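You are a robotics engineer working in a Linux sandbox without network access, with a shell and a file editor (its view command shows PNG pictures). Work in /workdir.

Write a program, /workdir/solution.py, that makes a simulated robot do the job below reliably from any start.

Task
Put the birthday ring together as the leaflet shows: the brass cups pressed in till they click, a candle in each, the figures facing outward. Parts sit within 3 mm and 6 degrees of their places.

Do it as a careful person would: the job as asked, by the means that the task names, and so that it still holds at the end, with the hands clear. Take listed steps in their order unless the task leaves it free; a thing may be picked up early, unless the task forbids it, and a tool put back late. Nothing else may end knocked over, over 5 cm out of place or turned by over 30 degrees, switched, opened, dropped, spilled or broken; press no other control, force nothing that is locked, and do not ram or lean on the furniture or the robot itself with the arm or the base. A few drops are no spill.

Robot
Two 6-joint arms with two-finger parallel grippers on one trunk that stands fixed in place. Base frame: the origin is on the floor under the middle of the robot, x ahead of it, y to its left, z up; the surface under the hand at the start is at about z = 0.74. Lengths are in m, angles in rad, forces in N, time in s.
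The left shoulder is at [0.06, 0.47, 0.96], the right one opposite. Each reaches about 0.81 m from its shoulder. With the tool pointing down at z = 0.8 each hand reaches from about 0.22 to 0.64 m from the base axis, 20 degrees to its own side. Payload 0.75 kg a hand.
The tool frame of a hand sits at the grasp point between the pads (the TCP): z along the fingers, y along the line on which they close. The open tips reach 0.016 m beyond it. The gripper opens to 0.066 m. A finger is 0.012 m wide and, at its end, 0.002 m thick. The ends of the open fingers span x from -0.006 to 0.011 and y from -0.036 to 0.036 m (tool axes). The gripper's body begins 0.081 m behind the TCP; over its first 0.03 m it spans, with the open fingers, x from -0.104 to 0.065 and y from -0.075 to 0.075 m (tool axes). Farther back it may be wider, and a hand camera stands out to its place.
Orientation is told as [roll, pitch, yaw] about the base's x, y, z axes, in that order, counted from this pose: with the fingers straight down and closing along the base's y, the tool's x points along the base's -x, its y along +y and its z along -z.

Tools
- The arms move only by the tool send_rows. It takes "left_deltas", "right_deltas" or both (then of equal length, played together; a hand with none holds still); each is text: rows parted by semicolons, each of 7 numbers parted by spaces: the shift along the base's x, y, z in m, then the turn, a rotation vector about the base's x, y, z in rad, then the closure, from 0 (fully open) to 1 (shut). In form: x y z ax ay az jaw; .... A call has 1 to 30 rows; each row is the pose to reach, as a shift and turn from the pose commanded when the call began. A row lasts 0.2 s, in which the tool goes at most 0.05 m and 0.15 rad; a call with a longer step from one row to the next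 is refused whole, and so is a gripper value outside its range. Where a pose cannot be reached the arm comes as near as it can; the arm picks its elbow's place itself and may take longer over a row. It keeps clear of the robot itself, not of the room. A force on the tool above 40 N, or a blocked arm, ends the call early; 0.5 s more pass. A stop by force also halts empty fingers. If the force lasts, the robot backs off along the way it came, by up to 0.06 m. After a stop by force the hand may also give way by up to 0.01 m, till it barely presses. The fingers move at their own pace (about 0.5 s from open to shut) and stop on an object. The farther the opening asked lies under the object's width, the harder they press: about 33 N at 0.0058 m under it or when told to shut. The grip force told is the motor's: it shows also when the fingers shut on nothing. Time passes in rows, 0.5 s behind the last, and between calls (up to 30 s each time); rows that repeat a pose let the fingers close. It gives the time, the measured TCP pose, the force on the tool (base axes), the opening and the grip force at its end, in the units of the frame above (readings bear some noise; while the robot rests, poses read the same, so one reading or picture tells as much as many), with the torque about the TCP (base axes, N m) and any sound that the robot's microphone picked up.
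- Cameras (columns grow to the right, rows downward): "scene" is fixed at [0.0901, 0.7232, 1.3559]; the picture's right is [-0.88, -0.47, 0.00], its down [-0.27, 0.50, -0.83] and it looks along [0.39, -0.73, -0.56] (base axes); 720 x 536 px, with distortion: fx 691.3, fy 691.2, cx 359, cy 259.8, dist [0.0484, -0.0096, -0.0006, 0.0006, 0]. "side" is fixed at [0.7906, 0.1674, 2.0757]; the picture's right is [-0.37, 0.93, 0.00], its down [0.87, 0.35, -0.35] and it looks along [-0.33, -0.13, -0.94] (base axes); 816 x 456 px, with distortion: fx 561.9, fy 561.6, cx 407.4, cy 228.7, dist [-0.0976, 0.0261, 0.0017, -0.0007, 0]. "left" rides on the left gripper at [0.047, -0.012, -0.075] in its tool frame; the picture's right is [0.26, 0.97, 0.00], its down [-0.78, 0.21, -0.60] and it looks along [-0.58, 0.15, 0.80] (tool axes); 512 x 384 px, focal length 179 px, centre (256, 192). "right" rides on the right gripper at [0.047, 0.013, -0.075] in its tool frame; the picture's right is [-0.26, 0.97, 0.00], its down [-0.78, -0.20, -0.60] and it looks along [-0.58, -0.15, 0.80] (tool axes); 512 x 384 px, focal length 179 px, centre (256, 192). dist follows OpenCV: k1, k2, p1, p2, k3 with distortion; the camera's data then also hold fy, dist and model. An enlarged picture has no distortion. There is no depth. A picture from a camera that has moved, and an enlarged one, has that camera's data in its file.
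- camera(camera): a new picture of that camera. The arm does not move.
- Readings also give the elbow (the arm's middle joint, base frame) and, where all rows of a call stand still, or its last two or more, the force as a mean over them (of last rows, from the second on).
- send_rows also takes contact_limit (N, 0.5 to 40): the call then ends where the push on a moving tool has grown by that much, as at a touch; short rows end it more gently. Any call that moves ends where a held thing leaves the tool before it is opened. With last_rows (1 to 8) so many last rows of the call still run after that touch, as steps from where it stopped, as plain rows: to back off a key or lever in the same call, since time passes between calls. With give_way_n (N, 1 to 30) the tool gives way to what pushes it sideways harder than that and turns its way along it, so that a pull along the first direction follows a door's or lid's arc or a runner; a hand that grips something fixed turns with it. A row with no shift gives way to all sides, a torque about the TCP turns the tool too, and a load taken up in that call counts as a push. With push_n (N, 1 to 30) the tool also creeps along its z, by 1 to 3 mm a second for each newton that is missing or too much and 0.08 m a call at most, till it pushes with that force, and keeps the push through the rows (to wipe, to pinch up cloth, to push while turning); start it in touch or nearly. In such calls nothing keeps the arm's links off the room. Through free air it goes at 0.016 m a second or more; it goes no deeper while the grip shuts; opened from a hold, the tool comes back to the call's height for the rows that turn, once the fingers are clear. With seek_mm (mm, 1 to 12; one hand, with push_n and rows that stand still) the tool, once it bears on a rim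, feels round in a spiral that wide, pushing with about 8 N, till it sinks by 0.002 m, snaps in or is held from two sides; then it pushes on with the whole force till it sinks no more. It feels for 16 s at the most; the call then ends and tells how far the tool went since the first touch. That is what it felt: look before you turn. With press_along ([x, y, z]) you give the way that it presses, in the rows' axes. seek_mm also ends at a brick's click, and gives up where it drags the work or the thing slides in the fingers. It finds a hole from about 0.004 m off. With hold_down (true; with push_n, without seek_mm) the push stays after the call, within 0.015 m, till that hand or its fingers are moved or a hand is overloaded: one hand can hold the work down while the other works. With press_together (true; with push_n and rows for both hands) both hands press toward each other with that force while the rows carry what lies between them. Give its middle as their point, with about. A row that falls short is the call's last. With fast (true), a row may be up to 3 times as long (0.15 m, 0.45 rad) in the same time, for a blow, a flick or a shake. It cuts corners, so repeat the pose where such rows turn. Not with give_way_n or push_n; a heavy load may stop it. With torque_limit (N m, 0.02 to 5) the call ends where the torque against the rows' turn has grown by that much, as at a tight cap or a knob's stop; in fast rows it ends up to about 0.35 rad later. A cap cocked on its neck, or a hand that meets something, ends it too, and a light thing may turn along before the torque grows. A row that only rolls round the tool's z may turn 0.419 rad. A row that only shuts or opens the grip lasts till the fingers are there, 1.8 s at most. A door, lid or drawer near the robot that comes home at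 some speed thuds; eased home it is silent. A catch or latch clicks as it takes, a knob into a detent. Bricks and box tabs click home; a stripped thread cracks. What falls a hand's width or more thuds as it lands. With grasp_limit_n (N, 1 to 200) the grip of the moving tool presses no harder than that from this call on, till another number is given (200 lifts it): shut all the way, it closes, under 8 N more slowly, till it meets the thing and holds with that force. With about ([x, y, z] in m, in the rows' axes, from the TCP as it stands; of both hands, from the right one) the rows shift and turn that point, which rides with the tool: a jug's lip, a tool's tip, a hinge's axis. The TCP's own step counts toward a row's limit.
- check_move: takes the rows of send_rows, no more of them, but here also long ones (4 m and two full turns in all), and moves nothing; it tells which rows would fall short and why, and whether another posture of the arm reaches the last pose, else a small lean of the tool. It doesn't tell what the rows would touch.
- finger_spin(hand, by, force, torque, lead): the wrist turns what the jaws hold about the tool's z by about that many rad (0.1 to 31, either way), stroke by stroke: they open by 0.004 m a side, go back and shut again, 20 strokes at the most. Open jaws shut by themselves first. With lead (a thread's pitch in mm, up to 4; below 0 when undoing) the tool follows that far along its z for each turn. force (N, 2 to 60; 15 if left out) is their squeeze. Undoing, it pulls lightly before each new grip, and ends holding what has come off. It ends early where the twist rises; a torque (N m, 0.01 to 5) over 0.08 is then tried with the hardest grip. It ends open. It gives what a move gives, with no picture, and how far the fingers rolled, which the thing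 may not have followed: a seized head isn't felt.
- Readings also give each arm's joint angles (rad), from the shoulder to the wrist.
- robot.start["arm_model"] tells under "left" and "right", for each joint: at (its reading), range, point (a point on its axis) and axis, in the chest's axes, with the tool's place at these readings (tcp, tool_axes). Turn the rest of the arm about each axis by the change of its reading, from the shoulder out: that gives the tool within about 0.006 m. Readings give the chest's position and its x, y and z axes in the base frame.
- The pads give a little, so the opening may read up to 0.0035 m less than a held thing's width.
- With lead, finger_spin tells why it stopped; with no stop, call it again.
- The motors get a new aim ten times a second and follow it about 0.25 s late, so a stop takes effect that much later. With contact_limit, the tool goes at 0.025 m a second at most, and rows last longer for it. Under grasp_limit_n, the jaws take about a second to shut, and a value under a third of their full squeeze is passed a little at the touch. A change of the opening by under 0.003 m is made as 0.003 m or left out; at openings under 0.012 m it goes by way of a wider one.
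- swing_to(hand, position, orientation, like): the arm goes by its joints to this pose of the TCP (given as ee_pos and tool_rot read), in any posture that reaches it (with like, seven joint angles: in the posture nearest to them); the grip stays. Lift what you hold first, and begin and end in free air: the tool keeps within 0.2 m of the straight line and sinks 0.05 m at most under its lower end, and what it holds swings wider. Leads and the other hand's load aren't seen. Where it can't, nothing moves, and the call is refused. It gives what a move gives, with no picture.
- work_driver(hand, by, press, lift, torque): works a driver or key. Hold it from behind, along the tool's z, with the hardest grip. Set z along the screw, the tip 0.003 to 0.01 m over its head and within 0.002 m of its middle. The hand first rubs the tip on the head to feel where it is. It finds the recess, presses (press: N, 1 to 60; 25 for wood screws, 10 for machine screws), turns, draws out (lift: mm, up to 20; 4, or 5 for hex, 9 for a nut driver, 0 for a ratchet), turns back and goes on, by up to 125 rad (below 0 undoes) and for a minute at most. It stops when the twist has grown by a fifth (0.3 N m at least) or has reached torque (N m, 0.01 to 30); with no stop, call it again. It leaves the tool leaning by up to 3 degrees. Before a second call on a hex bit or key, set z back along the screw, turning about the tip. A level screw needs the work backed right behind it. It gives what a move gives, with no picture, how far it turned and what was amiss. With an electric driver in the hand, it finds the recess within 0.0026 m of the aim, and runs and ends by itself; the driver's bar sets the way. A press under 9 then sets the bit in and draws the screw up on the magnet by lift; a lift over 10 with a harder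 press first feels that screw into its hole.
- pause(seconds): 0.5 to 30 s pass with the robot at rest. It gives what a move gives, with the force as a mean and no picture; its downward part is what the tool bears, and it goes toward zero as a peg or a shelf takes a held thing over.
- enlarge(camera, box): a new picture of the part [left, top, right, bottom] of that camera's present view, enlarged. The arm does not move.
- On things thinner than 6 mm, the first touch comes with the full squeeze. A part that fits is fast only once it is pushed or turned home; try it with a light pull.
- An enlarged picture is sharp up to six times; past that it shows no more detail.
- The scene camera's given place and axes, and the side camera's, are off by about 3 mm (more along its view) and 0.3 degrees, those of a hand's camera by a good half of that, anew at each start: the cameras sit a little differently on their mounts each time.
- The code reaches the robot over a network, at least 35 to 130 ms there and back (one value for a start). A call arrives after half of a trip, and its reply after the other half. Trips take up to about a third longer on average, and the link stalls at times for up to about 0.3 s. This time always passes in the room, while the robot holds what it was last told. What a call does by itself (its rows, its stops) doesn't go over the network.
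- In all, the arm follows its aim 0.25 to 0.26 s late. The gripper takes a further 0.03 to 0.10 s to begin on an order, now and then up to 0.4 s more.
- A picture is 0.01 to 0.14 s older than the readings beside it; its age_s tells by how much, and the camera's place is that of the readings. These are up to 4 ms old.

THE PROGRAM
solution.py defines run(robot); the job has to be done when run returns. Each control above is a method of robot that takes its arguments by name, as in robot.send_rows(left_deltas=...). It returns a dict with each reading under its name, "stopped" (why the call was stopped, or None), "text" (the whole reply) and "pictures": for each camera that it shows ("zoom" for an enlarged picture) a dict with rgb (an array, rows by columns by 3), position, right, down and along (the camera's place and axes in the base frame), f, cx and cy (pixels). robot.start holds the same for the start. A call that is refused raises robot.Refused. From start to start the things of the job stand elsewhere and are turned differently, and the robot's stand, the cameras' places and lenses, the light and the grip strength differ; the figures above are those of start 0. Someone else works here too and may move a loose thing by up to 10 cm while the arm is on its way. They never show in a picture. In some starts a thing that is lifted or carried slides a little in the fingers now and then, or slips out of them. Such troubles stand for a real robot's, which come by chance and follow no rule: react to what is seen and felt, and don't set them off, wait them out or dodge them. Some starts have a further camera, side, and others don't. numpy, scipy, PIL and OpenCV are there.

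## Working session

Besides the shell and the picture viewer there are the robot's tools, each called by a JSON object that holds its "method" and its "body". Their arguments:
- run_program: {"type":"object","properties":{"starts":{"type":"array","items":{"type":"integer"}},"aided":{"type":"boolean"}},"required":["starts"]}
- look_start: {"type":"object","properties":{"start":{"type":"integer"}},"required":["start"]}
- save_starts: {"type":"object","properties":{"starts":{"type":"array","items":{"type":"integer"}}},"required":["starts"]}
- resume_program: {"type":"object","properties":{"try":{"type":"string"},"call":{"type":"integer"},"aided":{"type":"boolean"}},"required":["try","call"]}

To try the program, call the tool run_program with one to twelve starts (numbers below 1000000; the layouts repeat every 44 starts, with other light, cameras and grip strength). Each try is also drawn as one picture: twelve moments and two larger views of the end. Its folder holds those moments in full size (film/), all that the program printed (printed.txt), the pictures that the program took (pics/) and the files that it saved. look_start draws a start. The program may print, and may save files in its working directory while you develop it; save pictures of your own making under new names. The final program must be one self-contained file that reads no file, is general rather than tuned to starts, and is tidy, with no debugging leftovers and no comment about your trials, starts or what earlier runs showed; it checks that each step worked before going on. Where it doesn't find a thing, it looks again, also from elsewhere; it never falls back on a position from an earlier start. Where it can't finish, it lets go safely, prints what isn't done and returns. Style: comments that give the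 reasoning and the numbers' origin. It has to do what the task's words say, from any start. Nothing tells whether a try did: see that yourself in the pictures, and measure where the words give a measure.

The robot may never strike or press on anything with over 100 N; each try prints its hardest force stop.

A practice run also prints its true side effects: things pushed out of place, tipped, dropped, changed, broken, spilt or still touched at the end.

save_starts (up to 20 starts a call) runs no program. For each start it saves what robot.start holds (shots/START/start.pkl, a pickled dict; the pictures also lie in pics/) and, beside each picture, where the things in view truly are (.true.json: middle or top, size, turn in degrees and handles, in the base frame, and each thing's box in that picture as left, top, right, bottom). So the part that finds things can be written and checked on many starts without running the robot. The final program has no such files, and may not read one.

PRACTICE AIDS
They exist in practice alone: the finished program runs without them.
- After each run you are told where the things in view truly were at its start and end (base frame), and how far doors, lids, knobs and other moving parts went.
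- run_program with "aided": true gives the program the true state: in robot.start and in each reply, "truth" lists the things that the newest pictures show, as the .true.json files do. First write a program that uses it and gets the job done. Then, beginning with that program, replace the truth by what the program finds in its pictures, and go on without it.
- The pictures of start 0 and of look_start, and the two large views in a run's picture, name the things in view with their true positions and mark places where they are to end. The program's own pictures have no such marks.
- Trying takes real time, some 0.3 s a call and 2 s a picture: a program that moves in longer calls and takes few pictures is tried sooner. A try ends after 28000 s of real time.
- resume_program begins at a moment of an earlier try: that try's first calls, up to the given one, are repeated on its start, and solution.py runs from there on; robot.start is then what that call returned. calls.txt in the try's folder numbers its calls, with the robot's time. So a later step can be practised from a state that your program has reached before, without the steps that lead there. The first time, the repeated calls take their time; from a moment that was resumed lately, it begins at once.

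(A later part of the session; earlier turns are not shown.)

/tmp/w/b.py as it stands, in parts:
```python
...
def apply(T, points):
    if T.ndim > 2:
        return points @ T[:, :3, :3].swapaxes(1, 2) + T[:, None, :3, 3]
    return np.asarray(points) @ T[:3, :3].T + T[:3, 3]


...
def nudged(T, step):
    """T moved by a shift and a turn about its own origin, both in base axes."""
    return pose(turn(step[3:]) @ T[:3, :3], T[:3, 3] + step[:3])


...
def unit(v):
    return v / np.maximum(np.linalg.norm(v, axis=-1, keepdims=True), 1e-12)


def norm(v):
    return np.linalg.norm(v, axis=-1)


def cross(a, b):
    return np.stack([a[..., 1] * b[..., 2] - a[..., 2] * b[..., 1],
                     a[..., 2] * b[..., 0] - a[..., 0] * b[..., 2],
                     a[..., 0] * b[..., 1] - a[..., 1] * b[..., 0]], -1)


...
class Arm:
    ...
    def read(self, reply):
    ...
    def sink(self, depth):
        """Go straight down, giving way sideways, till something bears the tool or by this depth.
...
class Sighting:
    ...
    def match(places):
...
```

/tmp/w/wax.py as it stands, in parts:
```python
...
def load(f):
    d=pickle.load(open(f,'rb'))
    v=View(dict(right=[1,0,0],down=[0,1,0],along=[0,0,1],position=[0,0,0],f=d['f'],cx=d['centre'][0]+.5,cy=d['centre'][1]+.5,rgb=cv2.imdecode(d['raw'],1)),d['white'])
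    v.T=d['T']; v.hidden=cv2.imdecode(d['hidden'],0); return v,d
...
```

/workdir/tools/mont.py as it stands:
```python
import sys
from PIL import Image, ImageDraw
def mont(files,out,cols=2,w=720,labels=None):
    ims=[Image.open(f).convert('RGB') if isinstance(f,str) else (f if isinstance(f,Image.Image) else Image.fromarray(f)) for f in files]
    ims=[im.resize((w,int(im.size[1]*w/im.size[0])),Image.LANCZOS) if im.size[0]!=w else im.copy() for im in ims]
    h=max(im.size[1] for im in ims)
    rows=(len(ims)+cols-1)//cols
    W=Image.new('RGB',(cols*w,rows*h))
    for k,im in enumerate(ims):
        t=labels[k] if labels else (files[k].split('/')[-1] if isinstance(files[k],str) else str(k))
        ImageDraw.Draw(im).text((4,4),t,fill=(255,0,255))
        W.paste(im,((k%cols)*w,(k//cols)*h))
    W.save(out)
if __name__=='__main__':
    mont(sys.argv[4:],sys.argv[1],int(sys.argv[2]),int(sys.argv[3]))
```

```bash
cd /workdir; sed -n 60,132p runs/059_start353/log.txt | cut -c1-220; ls runs/059_start353 | head -30 | tr '\n' ' '; cat /tmp/w/cl.py
```

```text
   fit o25 yellow 0.97/292 [-0.1  0.   0.1 -3.4  4.1  2.5]
   dip 2 calls [-0.8  0.1 -1.9 -0.8  2.2  1.8] F [-2.3, 3.4, 3.1]
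   sink 3 calls, to seat 15.2 went [ -0.5   1.2 -16.    4.8   1.7  -4.4] F [-12.7, 22.3, 11.5]
   fit o26 green 0.96/45 [-0.1 -0.  -0.   0.  -0.  -0.1] yellow 0.99/165 [-0.6  0.  -0.   0.2  0.2  0.3]
  misfit the yellow quarter 0.5 mm 0.2 deg
STEP call 179 t 313 the red quarter ring [356.4 -98.5] -180
  pick red left lean -16 w 44.0 final True  [520.4 181.3] -> [ 273.5 -100. ] elbow 1.37 1.00 
   fit o27 red 0.99/312 [-0.9 -0.   0.  -0.3 -0.2  3.8]
   fit o28 red 0.99/277 [-0.2 -0.5 -1.  -1.8  3.6 -9.3]
  picked w 44.9 held off [ 1.8 -0.4  0.5  3.7  4.   8.6]
   fit o29 yellow 0.95/200 [ 0.4  1.3  0.   0.1 -0.1 -7.9]
   fit o30 blue 0.97/90 [ 0.6 -0.7 -0.   0.   0.1  3.8]
   fit o31 red 0.99/278 [-0.   0.  -0.1  0.8  0.  -3.4]
   dip 4 calls [-0.7  0.9 -2.4  1.2 -0.8  1.1] F [-7.7, 16.1, 7.1]
   dip 9 calls [ 1.  -2.8  0.6 -3.6 -2.9 -1.4] F [-7.8, 17.0, 7.5]
   sink 1 calls, to seat 14.3 went [ 0.7 -2.  -0.8 -7.  -2.4  2.3] F [-6.2, 14.4, 11.3]
   fit o32 yellow 0.40/199 [ 1.8 -2.9  0.   0.1  0.1 11.7]
     refit o33 yellow 0.96/190 [ 2.8 -3.4  0.   0.1 -0.  22.3]
   fit o34 blue 0.98/89 [-0.3  0.8 -0.  -0.   0.1 -8.2]
   fit o35 red 0.99/285 [ -0.   -0.9   0.2 -89.8  -0.4   0.5]
   dip 3 calls [-0.4  0.5 -2.   9.4 -1.   0.9] F [-5.7, 12.8, 3.5]
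   dip 3 calls [ 1.1 -1.4 -0.  -3.8  2.6  3.4] F [-11.5, 26.8, 8.4]
   sink 1 calls, to seat 13.3 went [ 0.1 -0.7 -0.8  1.  -2.   2.5] F [-11.8, 25.6, 12.3]
   fit o36 yellow 0.92/192 [  2.7  -0.2   0.    0.1  -0.1 -34.6]
   fit o37 blue 0.50/6 [-0.3  0.7 -0.  -0.   0.   0.8]
     refit o38 blue 0.67/10 [-0.6  0.8 -0.  -0.   0.   3.8]
   fit o39 red 1.00/279 [   0.    -0.9    0.4 -104.3   -7.1   -0.7]
   dip 2 calls [-0.6 -0.5 -3.8 -0.2 -3.1  0.4] F [-3.2, 8.5, 4.5]
   dip 2 calls [ 0.2 -0.3  1.2 -6.2 -2.2 -0.7] F [-8.5, 21.3, 7.7]
MOVED 238 ring quarter [0.363, -0.158, 0.749] tilt 0 from belief 19 mm
MOVED 238 ring quarter [0.432, -0.078, 0.749] tilt 0 from belief 25 mm
MOVED 238 ring quarter [0.355, -0.006, 0.749] tilt 0 from belief 20 mm
   sink 0 calls, to seat -5.0 went [0. 0. 0. 0. 0. 0.] F [-6.7, 18.2, 18.3]
   fit o40 yellow 0.10/157 [ 0.7  0.4  0.  -0.   0.   0.6] red 0.08/218 [-0.8  0.1 -0.  -0.  -0.   8. ]
   fit o41 yellow 0.08/205 [-0.2  0.1 -0.   0.   0.   0.1] red 0.08/192 [-0.6  0.3 -0.  -0.  -0.   8.9]
   fit o42 yellow 0.05/154 [ 0.2 -0.3  0.   0.  -0.   1.3] red 0.04/145 [-0.3  0.   0.  -0.   0.  -1.8]
     refit o43 yellow 0.09/171 [-4.8 -9.2 -0.   0.  -0.   0.5] red 0.10/126 [-5.4 -8.4  0.   0.  -0.   4.1]
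PRINT Looking again, since the red quarter does not sit right.
GIVE UP holds False w 65.9
FIND AGAIN red quarter call 252
   find red 3 [97 94 0.270,-0.077,0.740 t0] [58 40 0.295,-0.020,0.740 t0]
   find blue 18 [98 94 0.363,-0.165,0.740 t0] [50 45 0.420,-0.135,0.740 t0] [55 38 0.293,-0.138,0.740 t0]
   find green 18 [98 88 0.440,-0.076,0.740 t0] [45 20 0.419,-0.015,0.740 t0] [50 15 0.421,-0.147,0.740 t0]
   find yellow 18 [99 97 0.354,0.005,0.740 t0] [58 27 0.291,-0.008,0.740 t0] [60 22 0.423,-0.007,0.740 t0]
   find five 18 [100 88 0.277,0.100,0.740 t0]
   find flower 18 [98 97 0.348,-0.239,0.740 t0] [49 40 0.575,0.456,0.747 t67]
   find heart 18 [98 88 0.292,-0.262,0.740 t0]
   find cup 18 [97 100 0.397,-0.277,0.740 t0] [97 100 0.504,-0.135,0.740 t0] [97 94 0.444,0.009,0.740 t0] [92 97 0.255,-0.010,0.740 t0] [96 90 0.716,-0.351,0.740 t0] [99 43 0.553,0.360,0.740 t0] [84 42 0.560,0.344,0.740 
   find candle 18 [99 98 0.576,-0.320,0.744 t0] [99 97 0.574,-0.241,0.744 t0] [99 97 0.575,-0.202,0.745 t1] [99 97 0.576,-0.357,0.744 t1] [99 96 0.575,-0.280,0.743 t1] [70 47 0.633,-0.375,0.746 t90] [47 63 0.563,-0.271,0
SURVEY red 0.270,-0.077 y89; five 0.277,0.100 y93; flower 0.348,-0.239 y80; heart 0.292,-0.262 y40; cup 0.397,-0.277; cup 0.504,-0.135; cup 0.444,0.009; cup 0.255,-0.010; cup 0.716,-0.351; candle 0.576,-0.320; candle 0.5
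  misfit the green quarter 0.5 mm 0.7 deg
  misfit the yellow quarter 1.7 mm 1.1 deg
STEP call 332 t 549 the red quarter ring [359.  -80.4] -177
  pick cup right lean 16 w 25.0 final False  [443.5   8.7] -> [ 275. -205.] elbow 1.02 1.91 
   fit o44 cup 0.97/123 [-0.3 -0.3 -0.   0.1  0.   0. ]
   fit o45 cup 0.97/103 [-0.3  0.2  0.1  5.4 -3.1 -0. ]
  picked w 23.0 held off [-0.  -0.4 -0.3  2.   5.8  0.6]
   fit o46 cup 0.81/104 [ 0.1  0.2 -0.2  5.6  0.6 -0. ]
   sink 2 calls, to seat 0.9 went [ 0.7 -0.3 -2.9 -2.8 -3.2 -4.8] F [-4.6, -7.5, 17.1]
   fit o47 cup 0.99/125 [-0.7 -0.4 -0.   0.1 -0.   0. ]
STEP call 350 t 605 the red quarter ring [359.  -80.4] -177
  pick cup left lean 0 w 25.0 final False  [254.9  -9.6] -> [350.  95.] elbow 1.28 1.53 
   fit o48 cup 0.92/167 [ -1.5   1.8  -0.   -0.    0.1 -13.2]
   fit o49 cup 0.88/155 [  0.9  -0.4   0.   -2.4 -13.7  -0.1]
  picked w 23.5 held off [ -1.6   0.2   1.2  -5.5 -12.7   0. ]
   fit o50 cup 0.91/154 [ 0.1  0.  -0.2  4.4 -5.  -0. ]
   sink 2 calls, to seat 2.3 went [ 1.2 -1.2 -3.3 -6.4 -4.9  0.4] F [-7.2, 10.1, 17.0]
   fit o51 cup 0.48/172 [-0.5 -0.   0.   0.   0.1  2. ]
     refit o52 cup 0.56/175 [ 2.4  4.2 -0.   0.   0.  10.5]
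     refit o53 cup 0.92/170 [-2.2  3.4 -0.   0.   0.1 -3.9]
STEP call 368 t 632 the red quarter ring [359.  -80.4] -177
   fit o54 yellow 0.82/199 [ -0.3   3.1   0.    0.   -0.  -11.1] red 0.99/177 [ 0.7 -0.8  0.  -0.   0.1  6. ]
  misfit the red quarter 0.7 mm 2.7 deg
calls.txt end.pkl film film.png j113.pkl j129.pkl j157.pkl j179.pkl j332.pkl j350.pkl j368.pkl j372.pkl j456.pkl j480.pkl j509.pkl j529.pkl j549.pkl j572.pkl j590.pkl j615.pkl j625.pkl j64.pkl j657.pkl j664.pkl j687.pkl j707.pkl j731.pkl j754.pkl j776.pkl j80.pkl import glob,re
for f in sorted(glob.glob('/workdir/runs/0[45][0-9]_*/log.txt')):
    run=f.split('/')[3]
    if int(run[:3])<49 or run[:3] in('055','057'): continue
    L=open(f).read().split('STEP')
    for s in L:
        if 'the red quarter ring' in s.split('\n')[0] and ' in the ' not in s.split('\n')[0] and re.search(r'pick red.*final True',s):
            s=s.split('SQUARE')[0]
            p=re.search(r'pick red (\w+) lean (-?\d+).*elbow (\S+) (\S+)',s)
            blue=re.findall(r'(?:fit) o\d+ blue ([\d.]+/\d+)',s)
            print(run,p.group(1),p.group(2),p.group(4),'blue',blue[:3],'dips',re.findall(r'dip (\d+) calls',s),'seat',re.findall(r'to seat (\S+)',s))
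```

```bash
cd /workdir; python3 /tmp/w/cl.py; rm -f /tmp/m.png; python3 tools/mont.py /tmp/m.png 3 1500 runs/059_start353/o029*.jpg runs/059_start353/o030*.jpg runs/059_start353/o031*.jpg runs/059_start353/o033*.jpg runs/059_start353/o034*.jpg runs/059_start353/o035*.jpg runs/059_start353/o036*.jpg runs/059_start353/o038*.jpg runs/059_start353/o039*.jpg; awk '($1>=190 && $1<=240) || /DIP/' runs/059_start353/plays.txt | awk '/^19[0-9] /{p=1} /^241 /{p=0} p' | head -60 | cut -c1-200
```

```text
053_start13 left 0 1.25 blue [] dips [] seat []
053_start13 left 0 1.25 blue ['0.87/110'] dips ['4', '2'] seat ['14.5']
053_start14 left -24 0.95 blue ['0.94/104'] dips ['3', '2'] seat ['6.1']
053_start4 left -16 1.29 blue ['0.80/103'] dips ['4', '2'] seat ['6.6']
053_start7 left 16 1.03 blue ['0.78/129'] dips ['2', '2'] seat ['8.3']
054_start0 left 0 1.27 blue ['0.89/174'] dips ['3', '2'] seat ['7.3']
054_start13 left 0 1.47 blue ['0.92/109'] dips ['4', '3'] seat ['8.0']
054_start14 left -24 0.95 blue ['0.91/80', '0.79/39', '0.88/73'] dips ['6', '3', '2', '8', '3', '2'] seat ['18.0', '18.0', '6.4']
054_start4 left -16 1.31 blue ['0.75/105'] dips ['7', '2'] seat ['7.5']
056_start265 left 0 1.13 blue ['0.98/90'] dips ['7', '4'] seat ['9.0']
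056_start271 left 16 0.91 blue ['1.00/81'] dips ['2', '3'] seat ['7.3']
056_start272 left 0 1.60 blue ['0.90/137'] dips ['3', '2'] seat ['7.3']
056_start274 left -16 1.08 blue ['0.84/134'] dips ['3', '2'] seat ['7.5']
056_start277 left 0 1.22 blue ['0.87/119', '0.85/121'] dips ['3', '7', '3', '3'] seat ['14.1', '6.8']
056_start278 left -24 0.98 blue ['0.96/102'] dips ['3', '2'] seat ['7.3']
056_start280 left -24 1.00 blue ['0.83/24'] dips ['5', '2'] seat ['6.4']
056_start282 left 0 1.44 blue ['0.81/80'] dips ['2', '3'] seat ['8.2']
056_start288 left 0 1.25 blue ['0.94/77'] dips ['3', '2'] seat ['8.3']
056_start301 left 8 1.00 blue ['0.88/119'] dips ['4', '2'] seat ['8.3']
056_start306 left -24 0.87 blue ['0.81/134'] dips ['2', '3'] seat ['6.9']
056_start307 left -16 0.94 blue ['0.90/247', '0.84/229'] dips ['2', '6', '2', '3'] seat ['16.2', '6.6']
059_start308 left 0 1.29 blue ['0.89/171', '0.87/150'] dips ['2', '2', '2', '2'] seat ['12.5', '6.9']
059_start318 left -16 1.08 blue ['0.92/115', '0.86/94'] dips ['4', '2', '4', '2'] seat ['15.6', '6.3']
059_start350 left -24 0.84 blue ['0.81/135'] dips ['9', '3'] seat ['5.6']
059_start353 left -16 1.00 blue ['0.97/90', '0.98/89', '0.50/6'] dips ['4', '9', '3', '3', '2', '2'] seat ['14.3', '13.3', '-5.0']
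059_start360 left 0 1.56 blue ['0.80/137'] dips ['2', '3'] seat ['7.4']
059_start361 left -24 0.96 blue ['0.85/151'] dips ['5', '5'] seat ['7.5']
059_start362 left 16 1.08 blue ['0.96/80'] dips ['9', '4'] seat ['6.6']
059_start394 left -24 0.83 blue ['0.79/145'] dips ['4', '8'] seat ['6.1']
059_start406 left -16 1.06 blue ['0.89/141'] dips ['6', '4'] seat ['7.0']
059_start438 left -32 0.96 blue ['0.81/134'] dips ['2', '2'] seat ['6.6']
190 l follow 10 q [1251  941  897  142 1031 -312] aim-q [  0  -9 -17   1 -10   1] tcp [ 231.7 -125.7  811.5] F [-7.9, 26.8, 1.4] w 44.900000000000006
192 l follow 9 q [1155  863 1114  209  835 -444] aim-q [ -1  -1 -11   6   1  -7] tcp [275.9 -97.  798.2] F [3.1, -6.0, 4.7] w 44.900000000000006
DIP to q [1157  895 1109  217  811 -452] tcp [274.6 -98.5 782.1]
194 l follow 5 q [1157  881 1113  212  810 -449] aim-q [  2  -3 -19   7  -4  -6] tcp [275.7 -99.6 789.7] F [-7.4, 18.0, 4.2] w 44.900000000000006
195 l nudge 1 q [1159  884 1110  215  801 -447] aim-q [  1  -6 -20   4   4  -2] tcp [ 275.3 -101.8  789.4] F [-5.8, 14.1, 3.4] w 44.900000000000006
196 l nudge 1 q [1157  886 1116  216  804 -451] aim-q [-2 -9 -1  3  1 -4] tcp [274.9 -99.1 785.9] F [0.9, -6.8, 3.8] w 44.900000000000006
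197 l dip 2 q [1158  896 1116  216  803 -451] aim-q [ -1  -4 -10   1  -1  -1] tcp [273.9 -97.7 779.6] F [-7.7, 16.1, 7.1] w 44.900000000000006
198 l follow 2 q [1158  905 1108  215  802 -449] aim-q [ -2  -7 -15   6  -2  -8] tcp [274.3 -98.8 777. ] F [-8.9, 20.7, 4.0] w 44.900000000000006
DIP to q [1158  914 1105  219  796 -455] tcp [274.6 -99.2 773. ]
199 l follow 5 q [1158  910 1098  219  794 -455] aim-q [-1 -8 -9  4 -4 -5] tcp [ 275.7 -102.2  778. ] F [-11.5, 21.3, 4.4] w 44.900000000000006
200 l nudge 1 q [1158  911 1099  219  797 -455] aim-q [ 0 -9  4  3 -6  0] tcp [ 275.3 -101.3  776.8] F [1.7, -6.7, 3.5] w 44.900000000000006
201 l nudge 1 q [1158  911 1105  219  791 -458] aim-q [-1 -9  4  4  0  1] tcp [ 275.2 -100.7  775.2] F [3.1, -5.0, 4.8] w 44.900000000000006
202 l nudge 1 q [1157  912 1103  224  793 -455] aim-q [  1 -10  10  -1  -2   3] tcp [ 275.1 -100.7  775.1] F [1.5, -4.3, 5.4] w 44.900000000000006
203 l nudge 1 q [1156  911 1115  228  791 -469] aim-q [ 1 -9  2 -5  0  6] tcp [274.2 -97.6 771.8] F [2.4, -9.0, 2.4] w 44.900000000000006
204 l nudge 1 q [1155  914 1106  218  798 -453] aim-q [  0 -12 -11   5  -7  -2] tcp [276.1 -97.8 772.7] F [-9.2, 22.1, 2.9] w 44.900000000000006
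205 l nudge 1 q [1155  917 1090  222  803 -452] aim-q [  5 -15  -1   1 -12  -2] tcp [ 276.6 -101.6  775.8] F [-10.2, 23.1, 3.5] w 44.900000000000006
206 l nudge 1 q [1158  917 1089  218  800 -453] aim-q [  3 -15   9   5  -9  -8] tcp [ 275.7 -102.6  775.9] F [0.9, -0.7, 3.1] w 44.900000000000006
207 l dip 2 q [1158  922 1089  217  800 -455] aim-q [ 0 -1 -8  1 -2  1] tcp [ 275.6 -101.8  773.3] F [-7.8, 17.0, 7.5] w 44.900000000000006
208 l follow 2 q [1167  964  985  168  917 -407] aim-q [  4   5 -17  -8  11   9] tcp [ 275.9 -103.5  774.3] F [-9.8, 24.9, 6.8] w 44.900000000000006
209 l sink 2 q [1167  970  979  168  910 -405] aim-q [ 0  5 -3  1 -8 -4] tcp [ 276.6 -105.5  773.5] F [-6.2, 14.4, 11.3] w 44.900000000000006
210 l follow 5 q [1163  945  959  169  957 -406] aim-q [  4 -62   1  -7  -7  10] tcp [ 278.7 -106.3  793. ] F [0.1, -3.1, -8.9] w 44.900000000000006
211 l follow 5 q [ 984  823 1120  234  946 -622] aim-q [ -1 -48  -9  -1   3   0] tcp [354.7 -42.  815.9] F [8.6, -11.9, -6.6] w 44.900000000000006
213 l follow 10 q [1247  948  879  141 1036 -309] aim-q [  3 -14   6   3 -15   1] tcp [ 235.  -128.   813.3] F [-5.2, 12.9, 3.0] w 44.900000000000006
215 l follow 9 q [1152  894 1052  215  867 -464] aim-q [-1 -7  0  4 -4  2] tcp [ 279.3 -104.4  798.9] F [3.3, -6.6, 5.2] w 44.900000000000006
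DIP to q [1166  982  917  157  996 -408] tcp [ 277.5 -104.6  782. ]
217 l follow 5 q [1166  969  927  153  993 -406] aim-q [  3  -7 -20   1   5   2] tcp [ 278.2 -104.1  786.3] F [-11.6, 27.1, 2.5] w 44.900000000000006
218 l nudge 1 q [1167  975  906  151 1009 -401] aim-q [  3 -12  -6   3 -11  -3] tcp [ 278.4 -106.5  789.5] F [-9.6, 23.5, 2.3] w 44.900000000000006
219 l dip 2 q [1168  991  907  150 1006 -402] aim-q [-1 -5 -9  0  3  2] tcp [ 277.2 -104.3  779.3] F [-5.7, 12.8, 3.5] w 44.900000000000006
220 l follow 2 q [1168  989  918  153  988 -405] aim-q [ -4 -54  -3   8  -5  -6] tcp [ 277.  -104.8  777.6] F [12.1, -31.6, -6.8] w 44.900000000000006
DIP to q [1164  986  941  160  969 -415] tcp [ 277.9 -101.9  773. ]
221 l follow 5 q [1166  978  941  161  964 -413] aim-q [ -5 -53  -4   3   0  -4] tcp [ 277.2 -104.5  777.9] F [12.3, -29.5, -6.5] w 44.900000000000006
222 l nudge 1 q [1161  977  942  167  968 -421] aim-q [ -3 -53   0  -4  -3   1] tcp [ 278.8 -103.2  777.9] F [1.2, -6.3, -6.9] w 44.900000000000006
223 l dip 2 q [1162  991  931  164  971 -414] aim-q [-1 -8  3  4 -4 -6] tcp [ 278.8 -103.3  772.8] F [-11.5, 26.8, 8.4] w 44.900000000000006
224 l follow 2 q [1175 1050  800  113 1097 -371] aim-q [  2   9 -29   0  21   0] tcp [ 279.  -105.2  773.2] F [-10.0, 25.3, 6.6] w 44.900000000000006
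225 l sink 2 q [1177 1055  793  110 1099 -366] aim-q [ -1   5  -1   5 -16  -6] tcp [ 279.1 -106.   772.4] F [-11.8, 25.6, 12.3] w 44.900000000000006
226 l follow 5 q [1175 1032  777  113 1153 -365] aim-q [  1 -67   7  -4 -14   4] tcp [ 278.5 -104.3  790.4] F [-1.8, 4.6, -8.7] w 44.900000000000006
227 l follow 7 q [1003  900  953  156 1110 -551] aim-q [ -2 -70  30   6 -20  -9] tcp [356.8 -46.  815.7] F [16.8, -26.9, -4.9] w 44.900000000000006
229 l follow 5 q [1197  923  862  117 1169 -340] aim-q [  3  -3 -34  -2  15   4] tcp [ 261.5 -100.3  828.1] F [-12.3, 29.4, -1.1] w 44.900000000000006
231 l follow 3 q [1159  939  958  161  994 -415] aim-q [ -3  -4 -11   7  -1  -3] tcp [279.5 -99.5 794.9] F [1.8, -6.6, 4.5] w 44.900000000000006
DIP to q [1171 1061  743  115 1175 -370] tcp [ 280.  -103.2  782.4]
233 l follow 5 q [1172 1051  751  112 1169 -368] aim-q [  1  -5 -25   1  10   1] tcp [ 280.2 -104.2  786.5] F [-12.6, 31.8, 1.0] w 44.900000000000006
234 l dip 2 q [1173 1067  745  112 1166 -367] aim-q [-1 -8 -5  2  4 -1] tcp [ 279.4 -103.8  778.5] F [-3.2, 8.5, 4.5] w 44.900000000000006
235 l follow 2 q [1172 1065  747  115 1163 -370] aim-q [ -4 -30 -14   4   4  -4] tcp [ 279.5 -104.2  779.1] F [6.1, -17.6, -0.1] w 44.900000000000006
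DIP to q [1171 1073  750  115 1156 -372] tcp [ 280.1 -102.8  773.3]
236 l follow 5 q [1171 1066  759  115 1146 -373] aim-q [ -3  -4 -12   1   5  -3] tcp [ 280.4 -103.5  775.1] F [2.8, -8.7, 3.8] w 44.900000000000006
237 l dip 2 q [1170 1066  762  116 1144 -374] aim-q [  0   4 -16   1   3   1] tcp [ 280.3 -103.   774.1] F [-8.5, 21.3, 7.7] w 44.900000000000006
238 l follow 2 q [1185 1153  645   74 1335 -355] aim-q [-1 41  6  5 13 14] tcp [270.6 -82.2 754.7] F [-6.7, 18.2, 18.3] w 45.199999999999996
239 l relax 1 q [1184 1144  661   76 1324 -357] aim-q [  0 -22 -27   0  13   2] tcp [270.6 -81.8 755. ] F [2.4, -4.7, -1.6] w 45.1
240 l set_jaw 1 q [1184 1141  666   82 1324 -359] aim-q [  0 -19 -32  -6  12   4] tcp [269.5 -81.5 755.6] F [-3.1, 6.4, -2.0] w 58.1
DIP to q [1047  887 1174  -94 1009 1167] tcp [349.    3.8 759.7]
DIP to q [1057  875 1196  -96 1002 1182] tcp [342.6   4.  760.4]
DIP to q [1077  874 1190 -130 1015 1114] tcp [337.1   1.5 764.9]
DIP to q [1027  900 1121   51 1112 1096] tcp [334.2   2.1 765.3]
DIP to q [ 883  461 1895   -9  798  124] tcp [ 312.1 -163.7  788.5]
DIP to q [ 873  461 1882   10  801   99] tcp [ 315.8 -161.1  791. ]
DIP to q [ 872  462 1884   10  798   98] tcp [ 315.9 -161.5  790.1]
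DIP to q [ 873  461 1883   10  800   99] tcp [ 315.7 -161.2  790.9]
DIP to q [ 799  678 1489  -25  863   84] tcp [ 413.8 -109.2  787.3]
DIP to q [ 787  735 1358   12 1052   50] tcp [ 414.  -109.8  791.1]
DIP to q [ 787  734 1359   12 1051   50] tcp [ 414.  -110.1  791.2]
```

View /tmp/m.png

```text
read_image /tmp/m.png failed: ret.returncode=1, ret.stderr=b'convert: the picture is 4500x3375 pixels; each side may be at most 4096\n'
```

```bash
cd /workdir; rm -f /tmp/m.png; python3 tools/mont.py /tmp/m.png 3 500 runs/059_start353/o029*.jpg runs/059_start353/o030*.jpg runs/059_start353/o031*.jpg runs/059_start353/o033*.jpg runs/059_start353/o034*.jpg runs/059_start353/o035*.jpg runs/059_start353/o036*.jpg runs/059_start353/o038*.jpg runs/059_start353/o039*.jpg
```

```text
(no output)
```

View /tmp/m.png

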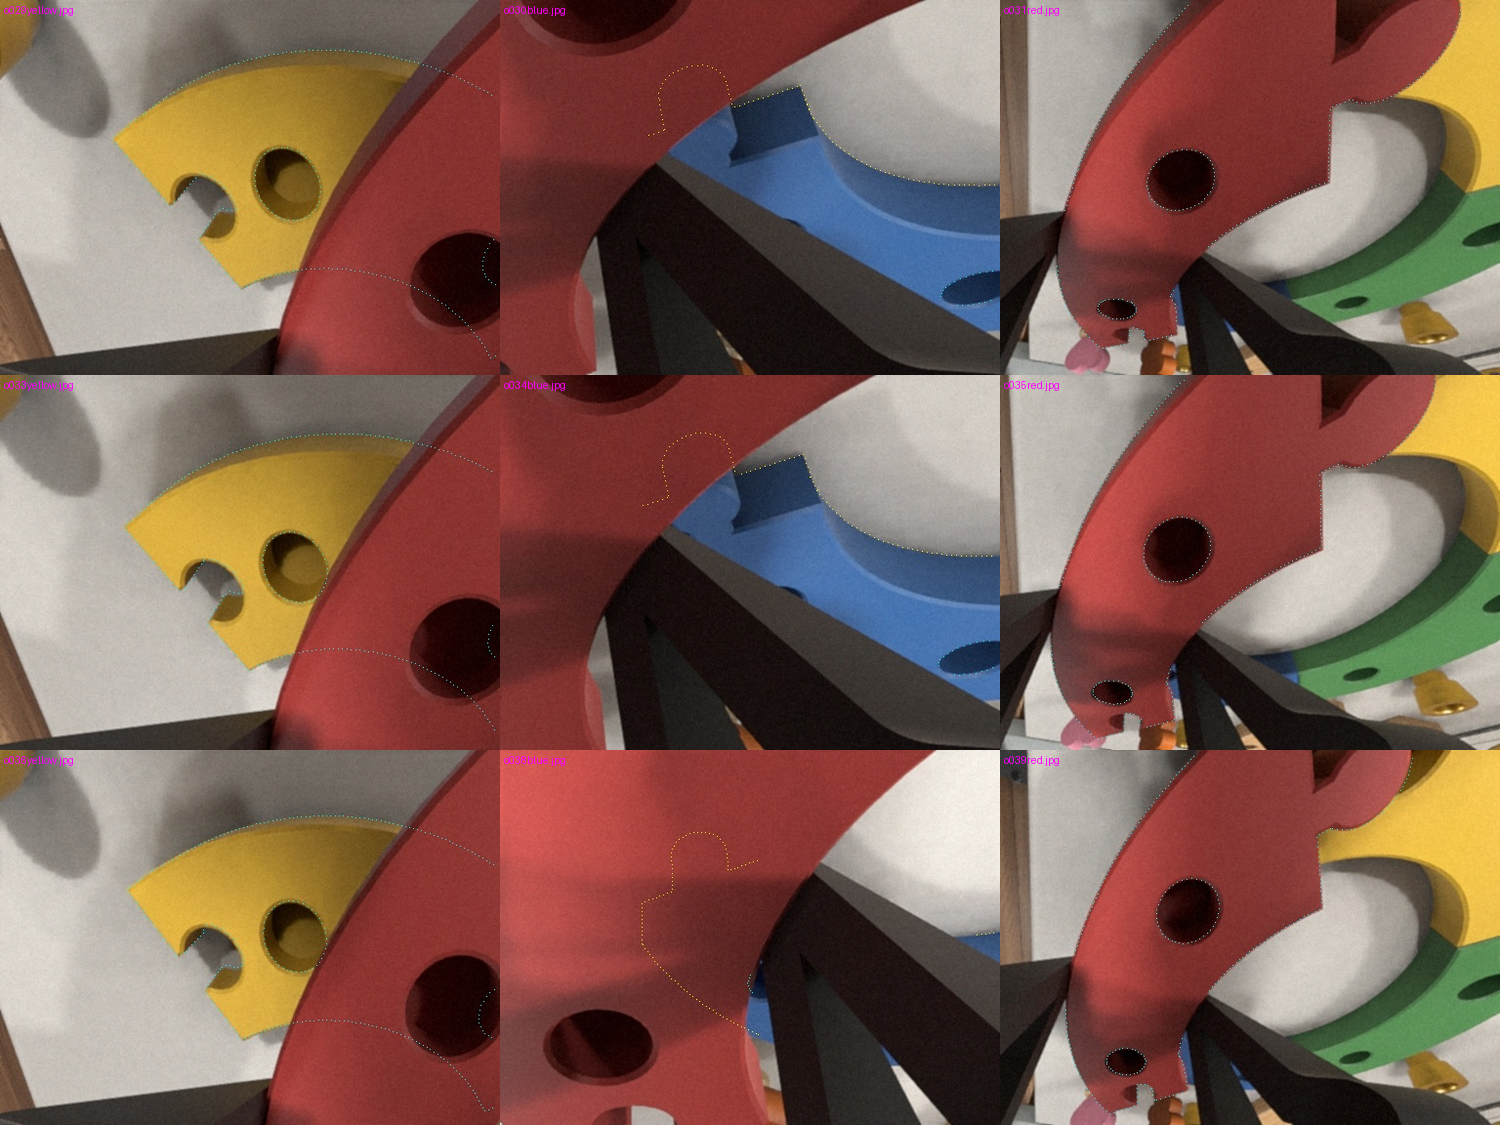

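```bash
cd /workdir; cat > /tmp/w/cl2.py <<'E'
import glob,re,sys,pickle,numpy as np
sys.path[:0]=['/workdir/src','/workdir/tools']
from k_job import *
np.set_printoptions(precision=1,suppress=True,linewidth=200)
def vec(s): return np.array([float(x) for x in s.split()])
for f in sorted(glob.glob('/workdir/runs/0[5-9][0-9]_*/log.txt')):
    run=f.split('/')[3]
    if int(run[:3])<int(sys.argv[1]) or run[:3] in('055','057'): continue
    for s in open(f).read().split('STEP'):
        if 'the red quarter ring' in s.split('\n')[0] and ' in the ' not in s.split('\n')[0] and re.search(r'pick red.*final True',s):
            s=s.split('SQUARE')[0]; P={}; dips=[]
            for l in s.split('\n'):
                m=re.match(r'\s+(re)?fit o(\d+) (yellow|blue) ([\d.]+)/(\d+) \[(.*?)\]$',l)
                if m:
                    if not m.group(1): T0=pickle.load(open(f'/workdir/runs/{run}/v{int(m.group(2)):03d}.pkl','rb'))['bodies'][0].T
                    P[m.group(3)]=(nudged(T0,vec(m.group(6))/1000),int(m.group(5)),vec(m.group(6)))
                m=re.match(r'\s+dip (\d+) calls \[(.*?)\]',l)
                if m: dips.append((m.group(1),vec(m.group(2))))
                m=re.match(r'\s+sink.*to seat (\S+)',l)
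                if m and len(P)==2 and len(dips)==2:
                    a=apply(P['yellow'][0]@NEXT_QUARTER,KNOB); b=apply(P['blue'][0],KNOB); u=unit(b-a); n=np.cross(UP,u)
                    seat=P['yellow'][0]@NEXT_QUARTER; ang=np.cross(unit(apply(seat,SOCKET)-a),u)[2]
                    print(run[:3],run[9:].ljust(3),'OK  ' if float(m.group(1))<10 else 'MISS',m.group(1).rjust(5),'gap %5.1f turn %5.1f'%((norm(b-a)-norm(KNOB-SOCKET))*1e3,ang/DEG),'n',P['blue'][1],'| dips',*[f'{c} {np.array([d[:3]@u,d[:3]@n,d[2]])}' for c,d in dips],'| y',P['yellow'][2][[0,1,5]],'b',P['blue'][2][[0,1,5]])
                    dips=[]
E
python3 /tmp/w/cl2.py 53
```

```text
053 13  MISS  14.5 gap  -0.6 turn  -0.4 n 110 | dips 4 [-0.   0.3 -1.6] 2 [-1.2  1.9  1.9] | y [-0.4 -0.7 -1.3] b [-0.2 -0.5  7.6]Traceback (most recent call last):
  File "/tmp/w/cl2.py", line 16, in <module>
    P[m.group(3)]=(nudged(T0,vec(m.group(6))/1000),int(m.group(5)),vec(m.group(6)))
                             ~~~^^^^^^^^^^^^
  File "/tmp/w/cl2.py", line 5, in vec
    def vec(s): return np.array([float(x) for x in s.split()])
                                 ~~~~~^^^
ValueError: could not convert string to float: '-6.4]'
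```

```bash
cd /workdir; cat src/i_plan.py | sed -n 1,181p
```

```text
from h_world import *


# ---------------------------------------------------------------- planning

# What the leaflet shows in each quarter's two holes: first the one near its knob.
LEAFLET = {"blue": ("cup", "flower"), "green": ("cup", "cup"), "yellow": ("five", "cup"),
           "red": ("cup", "heart")}
MOVE_COST = 6.0                    # of one more pick and place, on the scale of the grips' costs


def quarter_places(ring):
    return [ring @ pose(rot_z(i * np.pi / 2)) @ pose(None, (0, RING_RADIUS, 0)) for i in range(4)]


def seat_in(hole, kind):
    """The pose of a cup or figure in a quarter's hole; a figure's front faces outward."""
    return pose(rot_z(np.pi + (22.5 if hole else -22.5) * DEG), HOLES[hole] - UP * DEPTH[kind])


def gap_between(a, b):
    """The least distance between two sets of upright cylinders, or between each of several a and b."""
    gaps = norm(a[..., :, None, :2] - b[:, :2]) - a[..., :, None, 2] - b[:, 2]
    return gaps.min((-1, -2), initial=1.0)


class Stand:
    """A pose at which a part rests, with what each grip costs each arm there."""

    def __init__(self, world, kind, T, room, extra=0.0, skew=0.0):
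        self.kind, self.T, self.skew = kind, T, skew
        costs, self.poses = zip(*(grip_costs(arm, kind, T, room, skew) for arm in world.arms))
        self.costs = np.array(costs) + np.array([grip.cost for grip in GRIPS[kind]]) / 2 + extra

    def to(self, other):
        return (self.costs + other.costs).min()


def picking_stands(world, thing, room):
    """The stands of a loose part. One that is hard to get at can be taken askew and set down nearer:
    each degree of skew brings a leaning hand's wrist up to 3 mm closer to its shoulder."""
    straight = Stand(world, thing.kind, thing.T, room)
    extras = {skew: MOVE_COST * (0.7 + (skew / 20) ** 2) for skew in (7, -7, 14, -14, 25, -25)}
    return [straight] + [Stand(world, thing.kind, thing.T, room, extra, skew * DEG)
                         for skew, extra in extras.items() if straight.costs.min() > extra + 2]


def pressing_room(room):
    """To press, the soft arm aims up to 5 cm lower still, and that too has to clear the deck."""
    return Room(base=room, deck=DECK[1] + 0.05)


def pressing_stand(world, T, room):
    """What it costs to press on a cup in each of its grips' poses; a leaning wrist gives way."""
    return Stand(world, "cup", T, room, np.array([(grip.lean / 8) ** 2 for grip in GRIPS["cup"]]))


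class Move:
    """The best single pick and place between two stands."""

    def __init__(self, world, start, end, final):
        i, j = np.unravel_index((start.costs + end.costs).argmin(), start.costs.shape)
        self.arm, self.grip, self.final = world.arms[i], GRIPS[start.kind][j], final
        self.start, self.end, self.skew = start.poses[i][j], end.poses[i][j], start.skew


def spare_places(world, thing, keep_out):
    """Poses on bare table, well apart from all else, at which a part can be put down for a while."""
    kind = thing.kind
    rests = resting_poses(kind)
    rests = rests[:1] if thing.T[2, 2] > 0.9 else [T for T in rests if T[2, 2] > -0.9]
    others = np.vstack([columns(*part) for part in world.known(thing)] + [keep_out] * (keep_out is not None))
    cells = world.table.cells[::5, ::5].reshape(-1, 2)
    reach = np.array([norm(cells - arm.shoulder[:2]) for arm in world.arms])
    keep = (reach.min(0) < 0.6) & (world.table.room_at(cells) > 25 * MM) & (cells[:, 0] > DECK[0] + 0.05)
    cells, reach = cells[keep], reach[:, keep]
    places = []
    for rest in rests:
        is_round = kind in ("cup", "candle") and rest[2, 2] > 0.9
        if kind == "candle" and is_round:
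            continue               # a candle is too slender to be left standing on the table
        for yaw in [0] if is_round else np.arange(0, 360, 45) * DEG:
            T = pose(rot_z(yaw)) @ rest
            shape = columns(kind, T)[::3 if kind in QUARTERS or T[2, 2] < 0.9 else 1]
            shapes = shape + np.pad(cells, ((0, 0), (0, 2)))[:, None]
            gap = np.minimum(gap_between(shapes, others),
                             (world.table.room_at(shapes[..., :2]) - shape[:, 2]).min(1))
            # Room to work in counts most, then being near the part and in reach of both arms.
            cost = ((0.025 / np.maximum(gap, 1e-6)) ** 2 + 2 * norm(cells - thing.T[:2, 3])
                    + 10 * np.maximum(reach - 0.54, 0).sum(0))
            cost[gap < 12 * MM] = np.inf
            for _ in range(10 if is_round else 3):
                if np.isfinite(cost.min(initial=np.inf)):
                    best = cells[cost.argmin()]
                    places.append(shifted(T, np.r_[best, 0]))
                    cost[norm(cells - best) < 0.07] = np.inf
    return places


def plan_move(world, thing, goal, keep_out=None, tight=False):
    """The first move on the cheapest way to the goal, or None. With a cylinder to keep out of, the
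    move is to a spare place outside it. In a tight pick the fingers may brush the part's neighbours."""
    aside = keep_out is not None
    room = world.room(thing)
    starts = picking_stands(world, thing, room.tightened() if tight else room)
    end = Stand(world, thing.kind, goal, room)

    def last(stand):
        # A cup that was taken lying may sit askew in the fingers. The table forgives that; a hole does not.
        return np.inf if thing.kind == "cup" and lean_of(stand.T) > 10 * DEG else stand.to(end)

    direct = np.inf if aside else last(starts[0])
    if direct < 2 * MOVE_COST:
        return Move(world, starts[0], end, True)
    stands = [Stand(world, thing.kind, T, room) for T in spare_places(world, thing, keep_out)]
    # A part set aside has only to be out of the way, so a goal that is blocked now does not count.
    left = np.array([min(last(stand), 50 if aside else np.inf) for stand in stands])
    between = np.array([[a.to(b) for b in stands] for a in stands]) + MOVE_COST
    for _ in range(2 if stands else 0):
        left = np.minimum(left, (between + left).min(1))
    total = np.array([[start.to(stand) for stand in stands] for start in starts]) + MOVE_COST + left
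    if total.min(initial=np.inf) < direct:
        i, j = np.unravel_index(total.argmin(), total.shape)
        return Move(world, starts[i], stands[j], False)
    return Move(world, starts[0], end, True) if np.isfinite(direct) else None


def in_the_way(world, ring):
    """The loose parts that lie where the ring, or a quarter that comes before them, is to go."""
    places = [columns(kind, T)[::2] for kind, T in zip(QUARTERS, quarter_places(ring))]
    joined = len(world.ring)
    blocking = []
    for thing in world.things:
        shape = columns(thing.kind, thing.T)
        if thing.kind in QUARTERS:
            gaps = [gap_between(shape[::2], place) for place in places[joined:QUARTERS.index(thing.kind)]]
        else:
            gaps = norm(shape[:, :2] - ring[:2, 3]) - shape[:, 2] - 104 * MM
        if not thing.seated and min(gaps, default=1.0) < 12 * MM:
            blocking.append(thing)
    return blocking


def plan_ring(world):
    """Where to build the ring: on bare table, in easy reach, with few parts to clear away first."""
    cells = world.table.cells[::4, ::4].reshape(-1, 2)
    cells = cells[(world.table.room_at(cells) > 0.118) & (cells[:, 0] > DECK[0] + 0.13)]
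    # Cups, candles and figures are set best with the hand upright, which it is to 0.55 m out.
    far = np.array([norm(cells - arm.shoulder[:2]) + RING_RADIUS for arm in world.arms])
    candles = np.mean([thing.T[:3, 3] for thing in world.of_kind("candle")], 0)
    nearer = np.argmin([norm(candles - arm.shoulder) for arm in world.arms])
    effort = (np.maximum(far[nearer] - 0.55, 0) / 0.03) ** 2 + (np.maximum(far[1 - nearer] - 0.62, 0) / 0.04) ** 2
    rough = []
    for i in np.argsort(effort)[:120]:
        for yaw in np.arange(0, 360, 30) * DEG:
            ring = flat(*cells[i], yaw)
            rough.append((effort[i] + MOVE_COST * len(in_the_way(world, ring)), ring))
    rough.sort(key=lambda item: item[0])
    chosen = []
    for cost, ring in rough:
        if len(chosen) < 24 and all(norm(difference(ring, other) * [30, 30, 0, 0, 0, 2]) > 1 for _, other in chosen):
            chosen.append((cost, ring))
    starts = {thing: Stand(world, thing.kind, thing.T, world.room(thing))
              for thing in world.of_kind(*QUARTERS, *FIGURES)}
    room = pressing_room(world.fixed)

    def exact(cost, ring):
        places = dict(zip(QUARTERS, quarter_places(ring)))
        for kind, held in LEAFLET.items():
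            for hole in np.flatnonzero(np.array(held) == "cup"):
                cost += min(pressing_stand(world, places[kind] @ seat_in(hole, "cup"), room).costs.min(), 20)
        for thing, start in starts.items():
            goal = places.get(thing.kind)
            for kind, held in LEAFLET.items():
                if thing.kind in held:
                    goal = places[kind] @ seat_in(held.index(thing.kind), thing.kind)
            end = Stand(world, thing.kind, goal, world.fixed)
            cost += min(start.to(end), min(start.costs.min(), 20) + end.costs.min() + 1.5 * MOVE_COST)
        return cost

    return min(chosen, key=lambda item: exact(*item))[1] if chosen else None
```

```bash
cd /workdir; sed -i 's/ \\\[(\.\*?)\\\]\$/ \\[([^]]*)\\]$/' /tmp/w/cl2.py; grep -n 'yellow|blue' /tmp/w/cl2.py; python3 /tmp/w/cl2.py 53
```

```text
13:                m=re.match(r'\s+(re)?fit o(\d+) (yellow|blue) ([\d.]+)/(\d+) \[([^]]*)\]$',l)
053 13  MISS  14.5 gap  -0.6 turn  -0.4 n 110 | dips 4 [-0.   0.3 -1.6] 2 [-1.2  1.9  1.9] | y [-0.4 -0.7 -1.3] b [-0.2 -0.5  7.6]
053 14  OK     6.1 gap   2.0 turn  -0.2 n 104 | dips 3 [-1.  -0.6  2.1] 2 [ 1.8  0.2 -2.7] | y [ 0.4 -0.9 -5.2] b [-0.4  1.8  7.6]
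053 4   OK     6.6 gap  -2.5 turn   1.0 n 103 | dips 4 [-2.3  0.9 -4.6] 2 [-0.   0.4  0.2] | y [-0.1  0.4 -9.1] b [ -0.   -0.2 -10.4]
053 7   OK     8.3 gap  -3.2 turn  -0.6 n 129 | dips 2 [-0.2 -0.3 -0.9] 2 [-0.7  0.3  0.6] | y [0.4 0.1 0.7] b [-1.5  0.4 -8.3]
054 0   OK     7.3 gap   1.1 turn   0.7 n 174 | dips 3 [-1.  -0.3 -2. ] 2 [-0.9 -0.7 -3.5] | y [-0.5  0.4  5.8] b [ 0.1 -0.8 -4. ]
054 13  OK     8.0 gap   0.4 turn   0.1 n 109 | dips 4 [ 0.7 -1.1 -1.8] 3 [ 2.  -0.7 -2.6] | y [-0.2  0.1  1.7] b [0.  0.1 1.1]
054 14  MISS  18.0 gap   0.8 turn  -1.2 n 80 | dips 6 [ 0.1 -0.1 -0.8] 3 [-2.  -0.6  4.3] | y [-0.2 -1.5 -7.5] b [ 0.1  2.9 12.8]
054 14  MISS  18.0 gap  -0.3 turn  -1.1 n 39 | dips 2 [-0.7  0.1  1.8] 8 [-1.9 -0.5  4.4] | y [-0.1 -2.2  0.9] b [ 0.3  2.  -1.3]
054 14  OK     6.4 gap  -1.0 turn  -1.1 n 73 | dips 3 [ 2.2  0.1 -6.8] 2 [ 0.5  0.3 -1.2] | y [ 0.  -0.7  6.6] b [-0.4  1.2  0.7]
054 4   OK     7.5 gap   1.8 turn   0.2 n 105 | dips 7 [ 0.2 -0.1 -1.9] 2 [-1.   0.1 -5.5] | y [-0.1  1.5 -8.9] b [ 0.7 -1.2  0.9]
056 265 OK     9.0 gap   1.7 turn   0.2 n 90 | dips 7 [-1.  -0.7 -1.9] 4 [ 1.3 -0.1  2.5] | y [-0.3  1.  -4.3] b [ 0.6 -1.5 14. ]
056 271 OK     7.3 gap  -2.9 turn  -0.5 n 81 | dips 2 [-0.5 -0.7 -1.5] 3 [-0.6 -0.7 -3.1] | y [-0.  -0.1  1.2] b [ 0.2 -0.2 10.5]
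056 272 OK     7.3 gap   2.3 turn  -1.1 n 137 | dips 3 [ 0.3 -0.1 -2.1] 2 [ 0.9  0.8 -2.1] | y [-0.1  0.6  2. ] b [-0.3  0.1 13.9]
056 274 OK     7.5 gap   2.6 turn  -0.3 n 134 | dips 3 [ 0.2  0.3 -1.4] 2 [-0.2 -0.6 -1.3] | y [-1.4  1.3 -7.5] b [ 0.9 -0.5 14. ]
056 277 MISS  14.1 gap  -0.1 turn   0.1 n 119 | dips 3 [ 0.1 -0.1 -0.9] 7 [-1.   0.7  1.4] | y [-0.3  0.1 -2.3] b [-1.3  0.  13.6]
056 277 OK     6.8 gap  -0.9 turn  -0.6 n 121 | dips 3 [ 1.3 -0.7 -2. ] 3 [ 0.4  0.1 -2.6] | y [ 0.9 -2.2  3.5] b [-0.7  0.9 -2. ]
056 278 OK     7.3 gap  -0.7 turn  -0.2 n 102 | dips 3 [-0.3  0.1 -0.2] 2 [ 1.3  0.7 -2.2] | y [ 0.2  0.8 -4.3] b [-0.6 -0.4  7. ]
056 280 OK     6.4 gap   0.2 turn   1.4 n 24 | dips 5 [ 0.7  0.8 -2.2] 2 [-0.1 -0.2 -1. ] | y [  0.2   2.2 -12.2] b [ 0.1  2.  -2. ]
056 282 OK     8.2 gap   1.9 turn   0.6 n 80 | dips 2 [-0.5  0.3 -1.8] 3 [ 0.7 -0.9 -4.2] | y [-0.6  1.6 -0.8] b [-0.2 -1.   4.3]
056 288 OK     8.3 gap   1.2 turn  -0.1 n 77 | dips 3 [ 1.  -1.1 -5. ] 2 [-0.4 -0.8 -3.7] | y [-0.2 -0.4 -3. ] b [-0.8  0.1  7.4]
056 301 OK     8.3 gap  -0.4 turn   0.6 n 119 | dips 4 [-1.4  0.  -1.6] 2 [ 0.  -0.4  0.1] | y [-0.5 -2.1  1.8] b [  0.4   0.9 -18.4]
056 306 OK     6.9 gap   2.7 turn  -0.6 n 134 | dips 2 [ 0.1 -0.5 -0.6] 3 [ 0.1  0.  -1.3] | y [-1.7  0.4 -6.6] b [-0.8 -1.2  9.7]
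056 307 MISS  16.2 gap   5.5 turn   0.1 n 247 | dips 2 [-1.3 -0.6 -1.5] 6 [1.2 0.6 2.9] | y [ 1.7  1.8 -8.1] b [-0.2 -2.4  9.4]
056 307 OK     6.6 gap   6.4 turn   1.6 n 229 | dips 2 [-0.3 -1.  -2.6] 3 [ 0.3  0.4 -1.5] | y [  0.6   1.3 -22.1] b [-0.1 -2.2 -1.4]
059 308 MISS  12.5 gap   3.2 turn   1.0 n 171 | dips 2 [-0.9 -1.1 -4. ] 2 [0.2 0.3 0.9] | y [ 0.8  0.7 -4.5] b [ 0.5 -1.4 -0.1]
059 308 OK     6.9 gap   0.4 turn  -1.9 n 150 | dips 2 [-0.4 -0.4 -0.8] 2 [-1.  -1.1 -3.1] | y [-1.1 -1.8 44.3] b [ 1.2 -0.1  9.9]
059 318 MISS  15.6 gap   3.2 turn   1.1 n 115 | dips 4 [-0.7  0.6 -3.1] 2 [ 0.7 -1.   2.7] | y [  0.   -0.9 -26.5] b [-0.3 -1.3 -3.8]
059 318 OK     6.3 gap   0.8 turn   1.7 n 94 | dips 4 [ 0.6 -0.6 -0.9] 2 [-0.5 -0.1 -2.7] | y [ 4.5 -2.6 -0.4] b [-1.7  1.5  6.1]
059 350 OK     5.6 gap   1.7 turn  -0.1 n 135 | dips 9 [-0.6 -1.  -0.7] 3 [-0.3  0.6 -4.3] | y [-0.3 -0.1 -7.2] b [-0.9 -0.   6.4]
059 353 MISS  14.3 gap   0.2 turn   0.9 n 90 | dips 4 [-0.8 -0.8 -2.4] 9 [2.7 1.2 0.6] | y [ 0.4  1.3 -7.9] b [ 0.6 -0.7  3.8]
059 353 MISS  13.3 gap  -2.9 turn  -1.0 n 89 | dips 3 [-0.5 -0.4 -2. ] 3 [ 1.3  1.2 -0. ] | y [ 2.8 -3.4 22.3] b [-0.3  0.8 -8.2]
059 353 OK    -5.0 gap  -0.9 turn   1.2 n 10 | dips 2 [ 0.6 -0.6 -3.8] 2 [0.3 0.2 1.2] | y [  2.7  -0.2 -34.6] b [-0.6  0.8  3.8]
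059 360 OK     7.4 gap   7.1 turn   0.3 n 137 | dips 2 [ 0.4 -0.7 -1.6] 3 [ 0.4 -0.2 -0.6] | y [1.  0.7 2.5] b [ 2.8 -0.3 -4.7]
059 361 OK     7.5 gap   4.9 turn  -0.3 n 151 | dips 5 [-1.1  0.6 -1.3] 5 [-0.4 -0.2 -0.6] | y [-1.1  1.2 -8.9] b [ 0.3 -2.   5.1]
059 362 OK     6.6 gap   0.5 turn   0.6 n 80 | dips 9 [-1.  -0.7 -0.4] 4 [-0.9 -0.  -2.5] | y [-0.7 -1.  -1.9] b [0.1 0.6 0.3]
059 394 OK     6.1 gap   2.1 turn  -0.7 n 145 | dips 4 [-0.5 -0.2 -0.1] 8 [-0.2  1.1 -3.5] | y [-1.1 -0.3 -8. ] b [ 0.2 -0.6 18.7]
059 406 OK     7.0 gap   1.1 turn  -0.5 n 141 | dips 6 [ 0.1 -0.1 -2.1] 4 [-0.1 -0.2 -1.2] | y [-1.   0.6 -7.4] b [-0.1 -0.4 11.4]
059 438 OK     6.6 gap   0.4 turn  -0.7 n 134 | dips 2 [ 0.3 -0.4  0.1] 2 [ 1.1 -0.9  0. ] | y [-0.1  0.1 -7.5] b [ 0.7 -1.5 -4.4]
```

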